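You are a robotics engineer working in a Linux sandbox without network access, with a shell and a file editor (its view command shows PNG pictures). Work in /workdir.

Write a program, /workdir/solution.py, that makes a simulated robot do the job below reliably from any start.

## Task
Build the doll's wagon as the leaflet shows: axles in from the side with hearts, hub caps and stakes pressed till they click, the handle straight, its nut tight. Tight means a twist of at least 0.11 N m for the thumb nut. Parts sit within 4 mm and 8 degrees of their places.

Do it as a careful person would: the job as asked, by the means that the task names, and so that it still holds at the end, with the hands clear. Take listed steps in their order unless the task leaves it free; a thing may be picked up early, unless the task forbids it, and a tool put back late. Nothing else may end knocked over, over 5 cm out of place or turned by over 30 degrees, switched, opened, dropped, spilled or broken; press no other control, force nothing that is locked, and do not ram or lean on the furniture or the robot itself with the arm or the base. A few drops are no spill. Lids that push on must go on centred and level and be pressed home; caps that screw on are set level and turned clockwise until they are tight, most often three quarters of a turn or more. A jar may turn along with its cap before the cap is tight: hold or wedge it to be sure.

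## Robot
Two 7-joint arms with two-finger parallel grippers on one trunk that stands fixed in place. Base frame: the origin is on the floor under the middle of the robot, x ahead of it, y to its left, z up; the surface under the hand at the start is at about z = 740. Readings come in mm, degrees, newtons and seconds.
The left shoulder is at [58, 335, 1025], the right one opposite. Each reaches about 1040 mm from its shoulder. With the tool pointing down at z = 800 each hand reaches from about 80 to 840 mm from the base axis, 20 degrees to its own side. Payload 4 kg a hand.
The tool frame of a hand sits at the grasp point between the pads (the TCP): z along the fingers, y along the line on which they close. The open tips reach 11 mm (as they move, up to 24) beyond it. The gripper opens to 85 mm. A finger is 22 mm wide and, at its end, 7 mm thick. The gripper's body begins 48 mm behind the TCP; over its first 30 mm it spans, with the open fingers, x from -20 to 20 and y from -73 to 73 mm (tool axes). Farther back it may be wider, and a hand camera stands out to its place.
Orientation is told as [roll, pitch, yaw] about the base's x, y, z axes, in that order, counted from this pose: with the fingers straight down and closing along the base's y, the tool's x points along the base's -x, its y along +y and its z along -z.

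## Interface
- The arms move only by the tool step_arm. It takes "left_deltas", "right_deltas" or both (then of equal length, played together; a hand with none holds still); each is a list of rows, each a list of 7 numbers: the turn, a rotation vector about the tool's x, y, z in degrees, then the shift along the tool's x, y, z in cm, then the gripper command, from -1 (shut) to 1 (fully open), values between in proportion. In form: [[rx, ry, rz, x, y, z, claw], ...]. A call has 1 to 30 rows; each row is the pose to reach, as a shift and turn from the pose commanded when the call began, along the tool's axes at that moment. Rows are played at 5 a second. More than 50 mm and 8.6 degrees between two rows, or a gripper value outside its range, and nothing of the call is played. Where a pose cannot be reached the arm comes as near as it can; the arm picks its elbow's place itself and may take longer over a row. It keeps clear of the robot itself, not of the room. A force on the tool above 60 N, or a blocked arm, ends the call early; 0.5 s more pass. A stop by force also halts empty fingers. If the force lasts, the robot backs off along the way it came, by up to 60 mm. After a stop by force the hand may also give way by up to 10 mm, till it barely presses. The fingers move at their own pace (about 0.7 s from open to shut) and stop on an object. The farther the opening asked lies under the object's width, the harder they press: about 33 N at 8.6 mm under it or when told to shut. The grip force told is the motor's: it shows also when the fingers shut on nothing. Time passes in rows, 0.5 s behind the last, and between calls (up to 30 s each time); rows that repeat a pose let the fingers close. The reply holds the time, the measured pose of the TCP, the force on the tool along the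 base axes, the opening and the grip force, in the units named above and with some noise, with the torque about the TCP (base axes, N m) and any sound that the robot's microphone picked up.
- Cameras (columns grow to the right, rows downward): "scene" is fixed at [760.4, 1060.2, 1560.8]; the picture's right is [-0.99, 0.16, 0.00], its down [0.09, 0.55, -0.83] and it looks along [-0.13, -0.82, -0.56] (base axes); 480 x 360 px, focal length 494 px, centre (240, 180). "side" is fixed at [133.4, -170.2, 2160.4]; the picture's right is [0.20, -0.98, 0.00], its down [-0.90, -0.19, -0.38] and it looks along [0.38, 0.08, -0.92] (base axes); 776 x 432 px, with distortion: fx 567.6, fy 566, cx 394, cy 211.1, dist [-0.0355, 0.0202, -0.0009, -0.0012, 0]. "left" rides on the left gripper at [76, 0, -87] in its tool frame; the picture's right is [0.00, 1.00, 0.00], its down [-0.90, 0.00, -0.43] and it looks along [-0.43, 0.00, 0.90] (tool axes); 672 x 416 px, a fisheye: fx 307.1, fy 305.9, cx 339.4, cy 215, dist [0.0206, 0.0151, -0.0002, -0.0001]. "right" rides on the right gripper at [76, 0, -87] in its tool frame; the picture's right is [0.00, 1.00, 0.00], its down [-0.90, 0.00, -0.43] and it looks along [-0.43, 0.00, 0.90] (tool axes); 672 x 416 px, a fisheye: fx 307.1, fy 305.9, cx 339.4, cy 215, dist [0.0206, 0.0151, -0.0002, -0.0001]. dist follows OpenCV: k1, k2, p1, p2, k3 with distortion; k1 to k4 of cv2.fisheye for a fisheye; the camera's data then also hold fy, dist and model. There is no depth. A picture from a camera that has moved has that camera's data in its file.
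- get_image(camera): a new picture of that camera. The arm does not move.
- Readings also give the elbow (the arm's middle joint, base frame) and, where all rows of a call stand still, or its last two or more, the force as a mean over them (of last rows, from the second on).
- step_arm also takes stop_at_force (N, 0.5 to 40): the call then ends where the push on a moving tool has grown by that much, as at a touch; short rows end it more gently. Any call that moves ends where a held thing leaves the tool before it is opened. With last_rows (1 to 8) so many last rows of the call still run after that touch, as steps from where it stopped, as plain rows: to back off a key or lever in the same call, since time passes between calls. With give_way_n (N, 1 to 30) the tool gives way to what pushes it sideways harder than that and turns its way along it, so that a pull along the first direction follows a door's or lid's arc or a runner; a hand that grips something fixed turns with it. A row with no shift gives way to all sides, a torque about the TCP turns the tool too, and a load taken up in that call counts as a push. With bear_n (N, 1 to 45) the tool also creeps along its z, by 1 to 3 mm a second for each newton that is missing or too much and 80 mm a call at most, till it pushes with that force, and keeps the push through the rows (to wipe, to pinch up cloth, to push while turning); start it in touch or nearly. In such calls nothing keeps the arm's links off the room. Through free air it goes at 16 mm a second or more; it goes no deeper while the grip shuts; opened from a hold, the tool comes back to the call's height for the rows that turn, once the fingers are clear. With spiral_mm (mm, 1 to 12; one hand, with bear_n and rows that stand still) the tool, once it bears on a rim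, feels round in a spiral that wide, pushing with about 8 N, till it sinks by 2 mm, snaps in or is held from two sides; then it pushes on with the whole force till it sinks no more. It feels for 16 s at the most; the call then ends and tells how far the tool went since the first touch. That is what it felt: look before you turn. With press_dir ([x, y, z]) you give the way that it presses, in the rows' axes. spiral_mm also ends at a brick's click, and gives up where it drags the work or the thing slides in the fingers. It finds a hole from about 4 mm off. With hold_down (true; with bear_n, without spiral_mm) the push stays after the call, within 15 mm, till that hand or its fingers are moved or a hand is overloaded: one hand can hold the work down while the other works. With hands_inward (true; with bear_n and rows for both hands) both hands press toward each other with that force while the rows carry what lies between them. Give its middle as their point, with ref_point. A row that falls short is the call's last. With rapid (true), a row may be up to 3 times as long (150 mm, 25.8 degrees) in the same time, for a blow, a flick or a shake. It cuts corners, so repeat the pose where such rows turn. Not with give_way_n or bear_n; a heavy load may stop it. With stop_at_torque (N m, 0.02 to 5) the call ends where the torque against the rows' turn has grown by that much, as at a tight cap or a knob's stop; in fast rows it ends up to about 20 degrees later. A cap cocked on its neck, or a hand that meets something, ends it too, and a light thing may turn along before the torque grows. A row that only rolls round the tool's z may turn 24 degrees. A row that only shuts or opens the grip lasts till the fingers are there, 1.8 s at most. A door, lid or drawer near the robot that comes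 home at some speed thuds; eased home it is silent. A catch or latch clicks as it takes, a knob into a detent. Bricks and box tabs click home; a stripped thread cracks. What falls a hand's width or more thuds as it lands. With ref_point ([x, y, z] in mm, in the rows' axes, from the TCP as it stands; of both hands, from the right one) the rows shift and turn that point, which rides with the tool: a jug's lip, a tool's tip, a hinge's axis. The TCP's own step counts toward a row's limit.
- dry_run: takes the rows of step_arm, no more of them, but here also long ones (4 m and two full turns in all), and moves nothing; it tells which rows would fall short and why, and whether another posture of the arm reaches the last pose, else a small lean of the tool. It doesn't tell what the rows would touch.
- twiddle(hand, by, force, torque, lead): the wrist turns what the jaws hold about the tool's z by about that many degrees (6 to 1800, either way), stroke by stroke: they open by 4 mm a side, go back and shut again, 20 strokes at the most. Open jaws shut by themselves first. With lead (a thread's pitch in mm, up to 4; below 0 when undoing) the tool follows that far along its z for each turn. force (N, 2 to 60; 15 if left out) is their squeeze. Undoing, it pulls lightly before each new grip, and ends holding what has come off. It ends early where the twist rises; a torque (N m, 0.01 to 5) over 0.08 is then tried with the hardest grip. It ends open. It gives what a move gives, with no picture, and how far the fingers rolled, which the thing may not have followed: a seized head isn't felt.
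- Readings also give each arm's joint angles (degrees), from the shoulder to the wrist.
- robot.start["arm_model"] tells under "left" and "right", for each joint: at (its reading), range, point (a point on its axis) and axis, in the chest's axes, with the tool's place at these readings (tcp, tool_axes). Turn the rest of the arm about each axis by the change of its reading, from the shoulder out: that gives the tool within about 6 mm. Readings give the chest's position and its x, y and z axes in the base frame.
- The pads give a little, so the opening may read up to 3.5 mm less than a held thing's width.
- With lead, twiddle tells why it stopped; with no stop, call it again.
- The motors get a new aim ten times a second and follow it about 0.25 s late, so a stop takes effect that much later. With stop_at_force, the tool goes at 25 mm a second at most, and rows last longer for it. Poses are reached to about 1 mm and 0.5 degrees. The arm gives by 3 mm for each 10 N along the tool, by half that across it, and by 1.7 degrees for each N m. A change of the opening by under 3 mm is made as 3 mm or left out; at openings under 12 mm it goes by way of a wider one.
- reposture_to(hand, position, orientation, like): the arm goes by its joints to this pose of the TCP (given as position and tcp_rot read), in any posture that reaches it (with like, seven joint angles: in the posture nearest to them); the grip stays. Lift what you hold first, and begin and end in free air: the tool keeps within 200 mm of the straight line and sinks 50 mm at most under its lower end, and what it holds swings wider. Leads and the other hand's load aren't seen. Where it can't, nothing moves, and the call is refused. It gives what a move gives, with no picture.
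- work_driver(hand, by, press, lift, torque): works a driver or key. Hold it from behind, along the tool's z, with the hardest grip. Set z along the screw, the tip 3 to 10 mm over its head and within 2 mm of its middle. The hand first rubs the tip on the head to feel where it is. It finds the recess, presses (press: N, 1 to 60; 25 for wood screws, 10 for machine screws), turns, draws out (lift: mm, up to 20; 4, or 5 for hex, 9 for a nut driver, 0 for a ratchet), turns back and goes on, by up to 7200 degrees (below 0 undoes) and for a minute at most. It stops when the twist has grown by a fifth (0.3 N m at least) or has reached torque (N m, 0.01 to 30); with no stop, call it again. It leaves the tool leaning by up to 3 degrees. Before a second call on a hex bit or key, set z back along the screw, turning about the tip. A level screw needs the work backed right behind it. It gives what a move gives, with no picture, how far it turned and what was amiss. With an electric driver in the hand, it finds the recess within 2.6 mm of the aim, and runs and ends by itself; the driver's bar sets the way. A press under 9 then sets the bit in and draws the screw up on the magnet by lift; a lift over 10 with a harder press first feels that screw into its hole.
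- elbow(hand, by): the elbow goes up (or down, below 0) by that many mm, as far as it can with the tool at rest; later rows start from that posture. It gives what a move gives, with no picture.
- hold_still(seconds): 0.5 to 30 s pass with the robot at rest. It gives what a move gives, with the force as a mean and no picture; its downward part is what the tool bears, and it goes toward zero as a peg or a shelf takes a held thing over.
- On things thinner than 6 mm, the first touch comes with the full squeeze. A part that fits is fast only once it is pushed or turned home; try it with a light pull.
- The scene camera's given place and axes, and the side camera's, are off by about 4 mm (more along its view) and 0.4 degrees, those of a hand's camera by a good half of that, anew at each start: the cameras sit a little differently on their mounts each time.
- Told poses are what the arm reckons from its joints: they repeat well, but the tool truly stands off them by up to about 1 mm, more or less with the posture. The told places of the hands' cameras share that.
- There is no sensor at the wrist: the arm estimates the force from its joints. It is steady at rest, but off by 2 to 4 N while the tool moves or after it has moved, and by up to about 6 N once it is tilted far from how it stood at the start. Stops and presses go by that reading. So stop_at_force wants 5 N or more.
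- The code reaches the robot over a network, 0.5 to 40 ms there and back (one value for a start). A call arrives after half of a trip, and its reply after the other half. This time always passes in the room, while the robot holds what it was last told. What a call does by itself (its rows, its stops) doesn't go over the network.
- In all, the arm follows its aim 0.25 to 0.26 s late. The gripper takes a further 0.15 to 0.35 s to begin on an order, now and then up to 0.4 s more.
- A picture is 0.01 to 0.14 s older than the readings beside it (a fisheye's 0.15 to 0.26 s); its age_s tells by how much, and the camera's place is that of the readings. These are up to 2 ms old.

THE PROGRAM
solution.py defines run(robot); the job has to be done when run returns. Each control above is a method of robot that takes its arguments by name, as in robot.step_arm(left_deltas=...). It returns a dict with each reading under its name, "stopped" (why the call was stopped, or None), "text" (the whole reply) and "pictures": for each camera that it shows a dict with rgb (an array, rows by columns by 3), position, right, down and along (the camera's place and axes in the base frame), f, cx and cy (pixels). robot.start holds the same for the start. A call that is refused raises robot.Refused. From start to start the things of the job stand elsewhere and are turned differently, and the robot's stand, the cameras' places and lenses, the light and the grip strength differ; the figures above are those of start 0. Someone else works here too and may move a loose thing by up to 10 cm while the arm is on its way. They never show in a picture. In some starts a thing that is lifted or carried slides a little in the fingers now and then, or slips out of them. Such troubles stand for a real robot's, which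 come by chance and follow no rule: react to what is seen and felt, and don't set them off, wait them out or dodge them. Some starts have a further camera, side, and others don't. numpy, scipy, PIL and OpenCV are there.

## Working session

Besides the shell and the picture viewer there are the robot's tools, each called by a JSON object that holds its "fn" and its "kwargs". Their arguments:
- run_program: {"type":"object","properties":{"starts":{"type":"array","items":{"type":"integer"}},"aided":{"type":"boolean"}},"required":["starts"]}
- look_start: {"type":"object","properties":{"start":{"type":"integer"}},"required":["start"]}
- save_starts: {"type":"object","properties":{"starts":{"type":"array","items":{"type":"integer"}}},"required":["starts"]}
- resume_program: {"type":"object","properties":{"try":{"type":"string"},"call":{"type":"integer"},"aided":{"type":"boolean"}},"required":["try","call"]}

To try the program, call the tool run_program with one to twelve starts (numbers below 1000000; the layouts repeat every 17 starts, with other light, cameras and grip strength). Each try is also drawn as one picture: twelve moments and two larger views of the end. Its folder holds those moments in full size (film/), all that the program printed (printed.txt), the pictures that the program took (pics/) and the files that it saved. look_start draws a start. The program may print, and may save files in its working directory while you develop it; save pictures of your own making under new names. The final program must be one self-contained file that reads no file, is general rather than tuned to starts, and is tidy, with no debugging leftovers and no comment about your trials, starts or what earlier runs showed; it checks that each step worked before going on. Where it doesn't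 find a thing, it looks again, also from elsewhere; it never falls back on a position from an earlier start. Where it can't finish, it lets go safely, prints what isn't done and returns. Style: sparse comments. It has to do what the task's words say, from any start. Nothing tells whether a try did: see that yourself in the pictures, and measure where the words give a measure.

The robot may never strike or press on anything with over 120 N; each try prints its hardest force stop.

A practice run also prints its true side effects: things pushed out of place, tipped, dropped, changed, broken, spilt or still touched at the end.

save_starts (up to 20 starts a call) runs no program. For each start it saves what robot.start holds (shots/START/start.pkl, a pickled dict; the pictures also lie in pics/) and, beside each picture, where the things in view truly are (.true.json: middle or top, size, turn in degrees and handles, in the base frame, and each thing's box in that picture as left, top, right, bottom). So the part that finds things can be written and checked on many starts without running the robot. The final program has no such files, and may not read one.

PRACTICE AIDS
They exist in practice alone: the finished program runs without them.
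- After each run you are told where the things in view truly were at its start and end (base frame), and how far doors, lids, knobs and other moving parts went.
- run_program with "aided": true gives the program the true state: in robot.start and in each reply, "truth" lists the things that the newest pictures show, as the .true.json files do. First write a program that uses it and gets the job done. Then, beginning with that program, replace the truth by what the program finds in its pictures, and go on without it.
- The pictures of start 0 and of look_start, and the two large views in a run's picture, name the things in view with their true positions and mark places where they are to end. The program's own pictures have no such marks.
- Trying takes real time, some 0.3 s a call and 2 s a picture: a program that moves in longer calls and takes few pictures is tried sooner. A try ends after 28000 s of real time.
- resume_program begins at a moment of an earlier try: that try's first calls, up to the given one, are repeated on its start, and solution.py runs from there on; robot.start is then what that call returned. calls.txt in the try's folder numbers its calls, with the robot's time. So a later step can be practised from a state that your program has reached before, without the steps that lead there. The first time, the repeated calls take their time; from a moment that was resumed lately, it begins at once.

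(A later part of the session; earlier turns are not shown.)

```bash
cd /workdir && ls && wc -l src/*.py && cat src/e_find.py
```

```text
__pycache__
build.sh
dev
lg
mk
pics
runs
shots
solution.py
src
src_proto
start0
tb
v
view.py
   159 src/a_geom.py
   342 src/b_vision.py
   128 src/c_arm.py
   251 src/d_rig.py
   188 src/e_find.py
   320 src/f_handle.py
   576 src/g_build.py
    14 src/z_run.py
  1978 total


# ---------------------------------------------------------------- finding the parts

KIT = {"body": 1, "rack": 1, "cradle": 1, "long rail": 2, "short rail": 2, "handle": 1, "nut": 1, "cap": 2}
FLATS = ("long rail", "short rail", "handle")
CROSSING = [{"wheel", "axle"}] + [{"stake", kind} for kind in FLATS]


def guesses(thing):
    """Poses to start a fit from: an axle's outline hardly tells how far along its own line it is."""
    return [thing.T @ shift(0, 0, z) for z in ((0, -6, 6, -12, 12, -18, 18) if thing.kind == "axle" else [0])]


class Finder(Rig):
    """Keeps track of where the things are."""

    def of(self, *kinds):
        return [t for t in self.things if t.kind in kinds]

    def match(self, thing, views, give=FLAT, reach=8, beside=None):
        """Fits a thing, with one `beside` it, to the views; returns the share of its outline that matched and a score."""
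        hits, count = fit({thing: give, **({beside: STILL} if beside else {})}, views, self.scene(), reach)[0]
        return hits / max(count, 15), 1.7 * hits - 0.7 * count

    def match_best(self, thing, poses, views, *how):
        """The same from the best of several first guesses."""
        results = [(self.match(thing, views, *how), thing.T) for thing.T in poses]
        result, thing.T = max(results, key=lambda result: result[0][1])
        return result

    def check(self, thing, views, give=FLAT, reach=10, least=0.5):
        """Fits a thing to the views; where they do not show it, it keeps its pose and False is returned."""
        before = thing.T
        if self.match(thing, views, give, reach)[0] < least:
            thing.T = before
            return False
        return True

    def doubt(self, thing, views):
        """Fits a thing that should not have moved; True if the views show that it has."""
        before = thing.T
        share, score = self.match(thing, views, STILL, 5)
        thing.T = thing.T if share > 0.45 else before
        return score < -12

    def candidates(self, thing, lie, views, low, high, floor=0.0):
        """Poses in which the views seem to show the thing, where no other thing is known to be, the best first."""
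        T, colours, yaws = lie
        pieces = [(s, T @ inv(thing.pose()) @ P) for t in {thing, *self.load(thing)} for s, P in t.pieces()]
        pieces += [(s, P) for kind, P in CONTENTS.get(thing.kind, []) for s in SHAPES[kind]]
        known = [t for t in self.scene() if not t.rides(thing)]
        rivals = [p for t in known if {t.kind, thing.kind} not in CROSSING for p in t.pieces()]
        for score, P in search(pieces, colours, yaws, views, low, high, known, floor):
            centres = put(P @ T, [s.centre for s in thing.solids])
            if score > 0.3 and all(s.distance(put(inv(R), centres)).min() > 1 for s, R in rivals):
                rivals += [(s, P @ T) for s in thing.solids]
                yield P @ T

    def rest(self, thing, views):
        """Fits a loose thing as it lies on the table or, if that cannot be, propped up on something."""
        result, flat = self.match_best(thing, guesses(thing), views), thing.T
        others = [p for t in self.scene() if not t.rides(thing) and t.kind not in CONTENTS for p in t.pieces()]
        sunk = thing.kind not in FLATS and separation(thing.pieces(), others, 0) < -2
        thing.propped = False
        if len(views) > 1 and (sunk or result[0] < 0.6):
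            freed = [self.match(thing, views, FREE, reach) for reach in (14, 6)][-1]
            thing.propped = sunk or freed[0] > result[0] + 0.2
            result, thing.T = (freed, thing.T) if thing.propped else (result, flat)
            for _ in range(6 * sunk):
                thing.T = shift(0, 0, 1.0 * (separation(thing.pieces(), others + TOP.pieces(), 0) < -1)) @ thing.T
        return result

    def likely(self, thing, views, low, high, count):
        """So many candidates for each way that a thing may lie: on the table, on a rail or on the wagon."""
        floors = [0, 10] if thing.kind == "stake" else [0]
        if self.body.T[2, 3] > TABLE + 50 and thing is not self.body:
            floors.append(DECK)
        return [T for lie in LIES[thing.kind] for floor in floors
                for T in itertools.islice(self.candidates(thing, lie, views, low, high, floor), count)]

    def recognise(self, thing, views, spot, radius, count=3):
        """Gives a loose thing the pose near a spot that suits the views best; False if none does."""
        low, high = np.maximum(spot[:2] - radius, self.low - 60), np.minimum(spot[:2] + radius, self.high + 60)
        poses = ([] if thing.lost else [thing.T]) + self.likely(thing, views, low, np.maximum(high, low), count)
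        best = -np.inf, thing.T, thing.propped
        for thing.T in poses:
            share, score = self.rest(thing, views)
            if share > 0.5 and score > best[0]:
                best = score, thing.T, thing.propped
        _, thing.T, thing.propped = best
        return best[0] > 0

    def watch(self, spot, count=2, distance=260):
        """Pictures of a spot from above, from different sides."""
        views, idle = [], sorted((h for h in self.hands if not h.busy), key=lambda h: norm(h.shoulder - spot))
        for hand, yaw in itertools.product(idle, (60, 150, 300, 240, 20)):
            if len(views) < count:
                stances = [(heading(spot - hand.shoulder) + hand.side * (yaw + a), tilt)
                           for tilt in (10, -10, 30, -25) for a in (0, 20, -20)]
                views += filter(None, [self.look_at(hand, spot, distance, stances, 0.2)])
        return views

    def sweep(self, hand, offset=0):
        """Pictures of the hand's half of the table from above."""
        s = hand.side
        places = [(430, 360 * s, 20), (770, 350 * s, 20), (680, 110 * s, 40), (420, 110 * s, 100)]
        stances = [(turned, tilt) for tilt in (15, 5, -8, -20) for turned in (0, 25, -20, 50)]
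        views = [self.look_at(hand, np.array([x - offset, self.middle + y + offset * s, TABLE]), 340,
                              [((yaw + offset + a) * s, b) for a, b in stances]) for x, y, yaw in places]
        return [v for v in views if v]

    def hints(self, thing):
        """Spots where a thing may be: where it was last, then whatever looks like it on the table."""
        yield np.r_[thing.middle()[:2], TABLE + 10]
        for offset in (0, 70):
            views = self.sweep(self.left, offset) + self.sweep(self.right, offset)
            if self.recognise(thing, views, self.body.middle(), 900, 5):
                yield thing.middle()
            yield from [put(T, thing.centre) for T in self.likely(thing, views, self.low, self.high, 1)]

    def locate(self, thing):
        thing.lost = True
        for spot in self.hints(thing):
            views = self.watch(spot)
            for other in self.scene()[:-1]:
                near = other.on is None and other.kind != "block" and norm((other.middle() - spot)[:2]) < 130
                if near and self.doubt(other, views):
                    self.recognise(other, views, other.middle(), 40)
            if self.recognise(thing, views, spot, 170):
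                there = thing.middle()
                if norm((there - spot)[:2]) < 60 or self.recognise(thing, self.watch(there), there, 40):
                    thing.lost = False
                    return
        raise Trouble(f"the {thing.kind} is nowhere to be seen")

    def find_block(self):
        views = [View(h, self.robot.start["pictures"][h.name], self.hands) for h in self.hands]
        block = Thing("block", shift())
        for x, y, yaw in ((680, 110, 30), (720, 50, 60), (640, 180, 0)):
            views += filter(None, [self.look_at(h, np.array([x, y * h.side - 60, TABLE]), 380, [(yaw * h.side, 0)])
                                   for h in self.hands])
            for block.T in self.candidates(block, LIES["block"][0], views, (620, -400), (860, 250)):
                if self.match(block, views[2:])[0] > 0.3:
                    return block, views
        raise Trouble("the work place is not in view")

    def survey(self):
        """Finds all things and, from them, how the cameras sit on the hands."""
        self.things, self.fixed = [], [TRUNK]
        block, views = self.find_block()
        self.things.append(block)
        self.fixed.append(furniture(block))
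        self.middle = block.T[1, 3]
        self.low, self.high = np.array([200, self.middle - 520]), np.array([980, self.middle + 560])
        for offset in (0, 70):
            views += self.sweep(self.left, offset) + self.sweep(self.right, offset)
            for kind, count in KIT.items():
                found = self.candidates(Thing(kind, shift()), LIES[kind][0], views, self.low, self.high)
                for T in itertools.islice(found, count - len(self.of(kind))):
                    self.things += [Thing(kind, T)] + [Thing(k, T @ P) for k, P in CONTENTS.get(kind, [])]
            missing = [kind for kind, count in KIT.items() if len(self.of(kind)) < count]
            if not missing:
                break
        else:
            raise Trouble(f"not found: {', '.join(missing)}")
        self.body = self.of("body")[0]
        marks = dict.fromkeys(self.of("body", "block", "cap", *FLATS), FLAT)
        for hand in (self.right, self.left):
            s = hand.side
            for yaw, tilt in ((110, -15), (190, 30), (260, -10)):
                stances = [(s * (yaw + a), tilt * b) for b in (1, 0.5, 0) for a in (0, -25, 25)]
                views += filter(None, [self.look_at(hand, self.body.middle() + (-30, 30 * s, 0), 230, stances)])
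            fit(marks, [v for v in views[2:] if v.hand is hand], self.scene(), tune=True)
        for thing in self.things:
            near = sorted(views[2:], key=lambda v: norm(v.pose()[:2, 3] - thing.middle()[:2]))[:6]
            if thing.kind in FLATS:
                self.recognise(thing, near, thing.middle(), 30)
            else:
                self.match(thing, near)
        for _ in CORNERS:
            stake = Thing("stake", self.body.T)
            self.things.append(stake)
            stake.lost = True
            if self.recognise(stake, views[2:], self.body.middle(), 900, 5):
                stake.lost = False
            else:
                self.locate(stake)
```

```bash
cd /workdir && cat /tmp/a.py; cat dev/off.py; cat build.sh; cat dev/y1.py; cat dev/wrap.py
```

```text
exec(open('/workdir/dev/off.py').read())
for run in sorted(glob.glob('/workdir/runs/043*')):
    job=load(run+'/mark_survey.pkl',Builder);n=min(int(os.path.basename(f)[5:-4]) for f in glob.glob(run+'/mark_[0-9]*'))
    V=run_views(os.path.basename(run),job,1,n)[2:]
    old=job.of('stake');job.things=[t for t in job.things if t.kind!='stake'];t0=time.time();out=[]
    for _ in range(5):
        s=Thing('stake',job.body.T);job.things.append(s);s.lost=True;ok=job.recognise(s,V,job.body.middle(),900,5);s.lost=not ok
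        out.append((round(min(norm(o.middle()-s.middle()) for o in old)),'P'*int(s.propped),*np.round(job.match(s,V,STILL),2).tolist()) if ok else None)
    print(run[-7:],len(V),round(time.time()-t0),out)
import sys,pickle,json,glob,time,os,warnings
src=''.join(open(f).read() for f in sorted(glob.glob('/workdir/src/[a-y]_*.py')))
exec(compile(src,'lib','exec'))
np.set_printoptions(precision=2,suppress=True,linewidth=170)
class Rob: pass
def hands_of(start):
    r=Rob();r.start=pickle.load(open(f'/workdir/shots/{start}/start.pkl','rb'));return {n:Hand(r.start,n) for n in('left','right')},r
def old_views(run,start):
    H,r=hands_of(start);V=[]
    for n in H: V.append(View(H[n],r.start['pictures'][n],H.values()));V[-1].tag='start'
    for l in pickle.load(open(f'/workdir/runs/{run}/log.pkl','rb')):
        for h in H.values():
            if h.name+'_position' in l['o']: h.read(l['o'])
        v=View(H[l['hand']],l['pic'],H.values());v.tag=l['tag'];V.append(v)
    return H,V
def truth(start):
    T={}
    for f in glob.glob(f'/workdir/shots/{start}/pics/*.true.json'):
        for t in json.load(open(f))['things']: T[t['name'],tuple(t['centre'])]=t
    return list(T.values())
def draw(v,things,others,scale=3,crop=True,reach=2,pad=25):
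    im=cv2.resize(np.clip(v.rgb[...,::-1]*190,0,255).astype(np.uint8),None,fx=scale,fy=scale,interpolation=cv2.INTER_CUBIC);U=[]
    for t in things:
        P,out,tg,found,idx=v.edges(t,others,reach)
        uv=v.project(put(t.pose(v),P));U.append(uv)
        for u,n,g,f in zip(uv,out,tg,found):
            e=g-u@n;c=(0,255,0) if f and abs(e)<1.3 else (255,0,255)
            cv2.circle(im,tuple(((u+.5)*scale*16-8).astype(int)),16,c,-1,cv2.LINE_AA,4)
    U=np.vstack(U)
    if crop and len(U):
        a=np.maximum(U.min(0)-pad,0).astype(int)*scale;b=(U.max(0)+pad).astype(int)*scale;im=im[a[1]:b[1],a[0]:b[0]]
    return im[::-1,::-1].copy()
def sheet(ims,f='/workdir/v/a.png',W=1800):
    rows=[[]]
    for i in ims:
        if sum(k.shape[1]+4 for k in rows[-1])+i.shape[1]>W and rows[-1]: rows.append([])
        rows[-1].append(i)
    rows=[np.hstack([cv2.copyMakeBorder(i,0,max(k.shape[0] for k in r)+4-i.shape[0],0,4,0) for i in r]) for r in rows]
    w=max(r.shape[1] for r in rows);cv2.imwrite(f,np.vstack([cv2.copyMakeBorder(r,0,0,0,w-r.shape[1],0) for r in rows]))
def pic_views(run,start):
    H,r=hands_of(start);V=[]
    for f in sorted(glob.glob(f'/workdir/runs/{run}/pics/*_left.json')+glob.glob(f'/workdir/runs/{run}/pics/*_right.json')):
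        p=json.load(open(f));p['rgb']=cv2.imread(f[:-4]+'png')[...,::-1];h=H[f[:-5].split('_')[-1]]
        h.T=frame(p['position'],p['along'],p['right'])@inv(MOUNT);h.q=None;V.append(View(h,p,[h]))
    return H,V
def load(path,cls=None):
    class U(pickle.Unpickler):
        def persistent_load(s,p): return globals()[p[1]] if p[0]=='c' else SHAPES[p[1]] if p[0]=='l' else SHAPES[p[1]][p[2]]
    d,n=U(open(path,'rb')).load();cls=cls or Handler;job=cls.__new__(cls);job.__dict__.update(d);return job
def why(job,h,t,G,poses):
  for g in G:
    for P in poses:
      for T in (P@g.T,P@g.T@HOVER):
        q,s=h.posture(T);pc=h.pieces(T,g.opening,q)
        gaps={o.kind+str(i):round(separation(pc,o.pieces(),12),1) for i,o in enumerate(job.things+job.fixed+[TOP])}
        print(T[:3,3],None if q is None else q.round(),round(s,2),{k:float(v) for k,v in gaps.items() if v<12})
def run_views(run,job,lo=0,hi=1e9):
    d=glob.glob(f'/workdir/runs/{run}*')[0];f=open(d+'/views.pkl','rb');V=[]
    import hashlib
    pics={}
    for p in glob.glob(d+'/pics/*_left.png')+glob.glob(d+'/pics/*_right.png'):
        n=int(os.path.basename(p).split('_')[0])
        if lo-3<=n<=hi*1.2: im=np.ascontiguousarray(cv2.imread(p)[...,::-1]);pics[hashlib.md5(im.tobytes()).hexdigest()]=im
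    while True:
        try: r=pickle.load(f)
        except EOFError: break
        if lo<=r['n']<=hi and ('jpg' in r or r['md5'] in pics):
            for h in job.hands: h.T,h.q,h.width,h.mount,h.tint=r['hands'][h.name]
            v=View(getattr(job,r['hand']),dict(r['pic'],rgb=cv2.imdecode(r['jpg'],1) if 'jpg' in r else pics[r['md5']]),job.hands);v.n=r['n'];V.append(v)
    return V
def last(run,n):
    m=max(int(os.path.basename(f)[5:-4]) for f in glob.glob(f'/workdir/runs/{run}/mark_[0-9]*.pkl') if int(os.path.basename(f)[5:-4])<=n)
    return load(f'/workdir/runs/{run}/mark_{m}.pkl',Builder)
#!/bin/bash
cd /workdir
if [ -n "$1" ]; then cat src/[a-y]_*.py dev/wrap.py "$@" > solution.py; else cat src/[a-z]_*.py > solution.py; fi
python3 -m py_compile solution.py && wc -l solution.py
LIMIT[:] = 6, None
run = guarded(full)


# ================= development wrapper
import sys, pickle, time, traceback, os, glob
np.set_printoptions(precision=1, suppress=True, linewidth=200)
_log = open('log.txt', 'w', buffering=1)
_N = [0, 0.0, 0]
def log(*a): print(f'[{_N[0]} {_N[1]:.0f}s]', *a, file=_log)
def _show(T): return f'{T[:3,3]} z{(T[:3,2]*57.3)} x{(T[:3,0]*57.3)}'
_call = Rig.call
def _logged(self, control, **k):
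    _N[0] += 1
    try: r = _call(self, control, **k)
    except Exception as e:
        log('   REFUSED', control, e); raise
    if control != 'get_image':
        _N[1] = r['time']
        n = k.get('hand') or ('left' if 'left_deltas' in k else 'right' if 'right_deltas' in k else None)
        if n:
            h = self.left if n == 'left' else self.right
            extra = {a: np.round(b, 2).tolist() if not isinstance(b, str) else b for a, b in k.items() if a not in ('hand', 'position', 'orientation', 'like') and 'deltas' not in a}
            known = set(self.__dict__.setdefault('_keys', list(r)))
            more = {a: b for a, b in r.items() if a not in known and 'joints allow' not in a and 'mean force' not in a}
            log('   ', control[:5], n[0], len(k.get(n + '_deltas', ())), h.T[:3, 3], 'w', round(h.width, 1), 'F', h.force, 'q', h.q.round().astype(int), extra or '', more or '', r['stopped'] or '')
    elif 'truth' in r: _truth[:] = r['truth']['things'] if isinstance(r['truth'], dict) else r['truth']
    self.reply = r
    return r
Rig.call = _logged
def _draw(v, things, others):
    U = []
    for t in things:
        P, out, tg, found, idx = v.edges(t, others, 2)
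        uv = v.project(put(t.pose(v), P)); U.append(np.c_[uv, found & (abs(tg - (uv * out).sum(1)) < 1.3)])
    U = np.vstack(U); im = cv2.resize(np.clip(v.rgb[..., ::-1] * 190, 0, 255).astype(np.uint8), None, fx=2, fy=2, interpolation=cv2.INTER_CUBIC)
    for x, y, ok in U: cv2.circle(im, (int((x + .5) * 32 - 8), int((y + .5) * 32 - 8)), 14, (0, 255, 0) if ok else (255, 0, 255), -1, cv2.LINE_AA, 4)
    return im[::-1, ::-1]
def _on(t): return getattr(t.on, 'name', getattr(t.on, 'kind', '-'))
_match, _check, _recognise = Finder.match, Finder.check, Finder.recognise
_last = [0, None]
def _m(self, thing, views, *a, **k):
    r = _match(self, thing, views, *a, **k); _last[:] = r[0], thing.T; _scores.append((*r, thing.T)); del _scores[1:-1]
    return r
_in_hand = Builder.in_hand
def _ih(self, thing, views, target):
    B, C, e = thing.T, target.middle(), _err(self, thing); _scores.clear()
    try: _in_hand(self, thing, views, target)
    finally:
        _shot(self, thing, views, thing.T); (q0, s0, T0), (q1, s1, T1) = _scores[0], _scores[-1]
        log(f'fit#{_N[2]} in_hand', thing.kind, len(views), 'SLID' if thing.T is T1 else 'snug', f'q={q0:.2f}/{q1:.2f} gain {s1 - s0:.0f} snug', (T0 - B)[:3, 3], 'slid', (T1 - B)[:3, 3], round(turn_of(T1 @ inv(B))[1], 1), 'was', e.split(' tilt')[0], 'now', _err(self, thing))
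_scores = []
Builder.in_hand = _ih
def _shot(self, thing, views, T):
    _N[2] += 1; os.makedirs('fits', exist_ok=True); keep, thing.T = thing.T, T
    for i, v in enumerate(views[:2]): cv2.imwrite(f'fits/{_N[2]:03d}_{i}.jpg', _draw(v, [thing], self.scene()))
    thing.T = keep
def _c(self, thing, views, *a, **k):
    B = thing.T; r = _check(self, thing, views, *a, **k); T = _last[1]; _shot(self, thing, views, T)
    log(f'fit#{_N[2]}', sys._getframe(1).f_code.co_name, thing.kind, 'on', _on(thing), f'q={_last[0]:.2f}', 'ok' if r else 'FAIL', 'moved', put(T, thing.centre) - put(B, thing.centre), turn_of(T @ inv(B)), _err(self, thing))
    return r
def _r(self, thing, views, *a, **k):
    B = thing.middle(); r = _recognise(self, thing, views, *a, **k)
    if views: _shot(self, thing, views, thing.T)
    log(f'fit#{_N[2]}', 'recognise', thing.kind, 'ok' if r else 'FAIL', 'propped' * bool(thing.propped), 'moved', thing.middle() - B, 'at', thing.middle(), _err(self, thing))
    return r
_doubt = Finder.doubt
def _d(self, thing, views):
    B = thing.T; r = _doubt(self, thing, views); T = _last[1]; _shot(self, thing, views, T)
    log(f'fit#{_N[2]}', 'doubt', thing.kind, f'q={_last[0]:.2f}', 'FAIL' if r else 'ok', 'moved', put(T, thing.centre) - put(B, thing.centre), turn_of(T @ inv(B)), _err(self, thing))
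    return r
Finder.match, Finder.check, Finder.recognise, Finder.doubt = _m, _c, _r, _d
_NAMES = {'stake': 'corner stake', 'body': 'doll wagon body', 'cap': 'hub cap', 'long rail': 'long side rail', 'short rail': 'short end rail', 'axle': 'wagon axle', 'handle': 'wagon handle', 'wheel': 'wagon wheel', 'nut': 'thumb nut'}
_truth = []
def _err(job, thing):
    c = [t for t in _truth if t['name'] == _NAMES.get(thing.kind)]
    if not c: return ''
    t = min(c, key=lambda t: norm(t['centre'] - thing.middle()))
    return f"true-{(t['centre'] - thing.middle()).round().astype(int)}" + (f" yaw{wrap(t['yaw'] - heading(thing.pose()[:3, 0])):.1f}" if thing.kind in ('body', *FLATS) else '') + f" tilt{t['tilt']}"
def mark(job, name):
    d = {k: v for k, v in job.__dict__.items() if k not in ('robot', 'reply')}; d['overview'] = None
    log('MARK', name, 'real', round(time.time() - _t0), 'cpu', round(time.process_time()))
    class P(pickle.Pickler):
        def persistent_id(s, o):
            if isinstance(o, Solid):
                for k, v in SHAPES.items():
                    if o in v: return ('s', k, v.index(o))
                return None
            if isinstance(o, type) and o in (Thing, Hand, Solid): return ('c', o.__name__)
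            if isinstance(o, list):
                for k, v in SHAPES.items():
                    if o is v: return ('l', k)
        def reducer_override(s, o):
            if type(o) in (Thing, Hand, Solid): return object.__new__, (type(o),), o.__dict__
            return NotImplemented
    with open(f'mark_{name}.pkl', 'wb') as f: P(f).dump((d, _N))
def restore(job, robot, path):
    class U(pickle.Unpickler):
        def persistent_load(s, p): return globals()[p[1]] if p[0] == 'c' else SHAPES[p[1]] if p[0] == 'l' else SHAPES[p[1]][p[2]]
    d, n = U(open(path, 'rb')).load(); job.__dict__.update(d); job.robot = robot; _N[:] = n
    for h in job.hands: h.aim = getattr(h, 'aim', h.T)
    return job
_t0 = time.time()
def guarded(f):
    def run(robot):
        try: f(robot)
        except Exception: print(traceback.format_exc()[-500:]);log(traceback.format_exc())
    return run
def resume(robot,run,name,cls=None):
    cls=cls or Builder
    return restore(cls.__new__(cls),robot,glob.glob(f'/workdir/runs/{run}*/mark_{name}.pkl')[0])
import hashlib
_vf=open('views.pkl','wb');_vinit=View.__init__
def _vlogged(self,hand,picture,hands):
    _vinit(self,hand,picture,hands)
    pickle.dump(dict(n=_N[0],hand=hand.name,pic={k:v for k,v in picture.items() if k!='rgb'},jpg=cv2.imencode('.jpg',np.asarray(picture['rgb']),[cv2.IMWRITE_JPEG_QUALITY,96,cv2.IMWRITE_JPEG_SAMPLING_FACTOR,cv2.IMWRITE_JPEG_SAMPLING_FACTOR_444])[1],hands={h.name:(h.T,h.q,h.width,h.mount,h.tint) for h in hands}),_vf);_vf.flush()
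View.__init__=_vlogged
_tinit = Trouble.__init__
def _tlogged(self, *a):
    _tinit(self, *a); log('TROUBLE', *a, [f'{f.name}:{f.lineno}' for f in traceback.extract_stack()[-6:-1]])
Trouble.__init__ = _tlogged
def _traced(cls, name):
    f = getattr(cls, name)
    def g(self, *a, **k):
        log('>', name, *[getattr(x, 'name', getattr(x, 'kind', '')) for x in a], *[x.middle() for x in a if isinstance(x, Thing)],
            *[f'slant {angle(x.T[:3,2],Z):.0f} at {x.T[:3,3]} open {x.opening:.0f} pen {x.penalty:.1f}' for x in a if isinstance(x, Grip)])
        return f(self, *a, **k)
    setattr(cls, name, g)
for _n in ('take', 'set_down', 'locate', 'tidy_up', 'insert', 'push_home', 'press', 'screw', 'present'): _traced(Builder, _n)
_steps, _count, LIMIT = Builder.steps, [0], [99, None]
class Halt(Exception): pass
def _marked(self):
    for x in _steps(self):
        if sys._getframe(1).f_code.co_name == '<lambda>':
            _count[0] += 1; mark(self, f'{_N[0]}'); log('STEP', x[0])
            if x[0] == LIMIT[1] or self.__dict__.get('troubles', 0) > LIMIT[0]: raise Halt(x[0])
        yield x
Builder.steps = _marked
_tidy = Builder.tidy_up
def _tidied(self):
    self.troubles = self.__dict__.get('troubles', 0) + 1
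    if self.troubles > LIMIT[0]: raise Halt('troubles')
    _tidy(self)
Builder.tidy_up = _tidied
def verdict(job):
    seen = {}
    for h in job.hands:
        try: job.attempt(job.see_body, h)
        except Exception: continue
        for t in _truth: seen[t['name'], tuple(t['centre'])] = t
    body = next((t for t in seen.values() if 'body' in t['name']), None)
    if body:
        B = inv(level(*body['centre'][:2], body['yaw'], body['centre'][2]) @ shift(-36, 0, 28))
        for t in sorted(seen.values(), key=lambda t: t['name']): log('END', t['name'], put(B, t['centre']), round(wrap(t['yaw'] - body['yaw'])), t['tilt'])
def full(robot, job=None):
    try:
        if job is None:
            job = Builder(robot); job.survey(); mark(job, 'survey')
            for h in job.hands: D = inv(MOUNT) @ h.mount; log('mount', h.name, D[:3, 3], turn_of(D))
            job.choose_places(); log({k: (P[:2, 3], round(heading(P[:3, 0]))) for k, P in job.places.items()})
        job.build(); print('left:', [x[0] for x in _steps(job)][:2], round(_N[1])); verdict(job)
    except Halt as e: print('halt', e, round(_N[1]))
```

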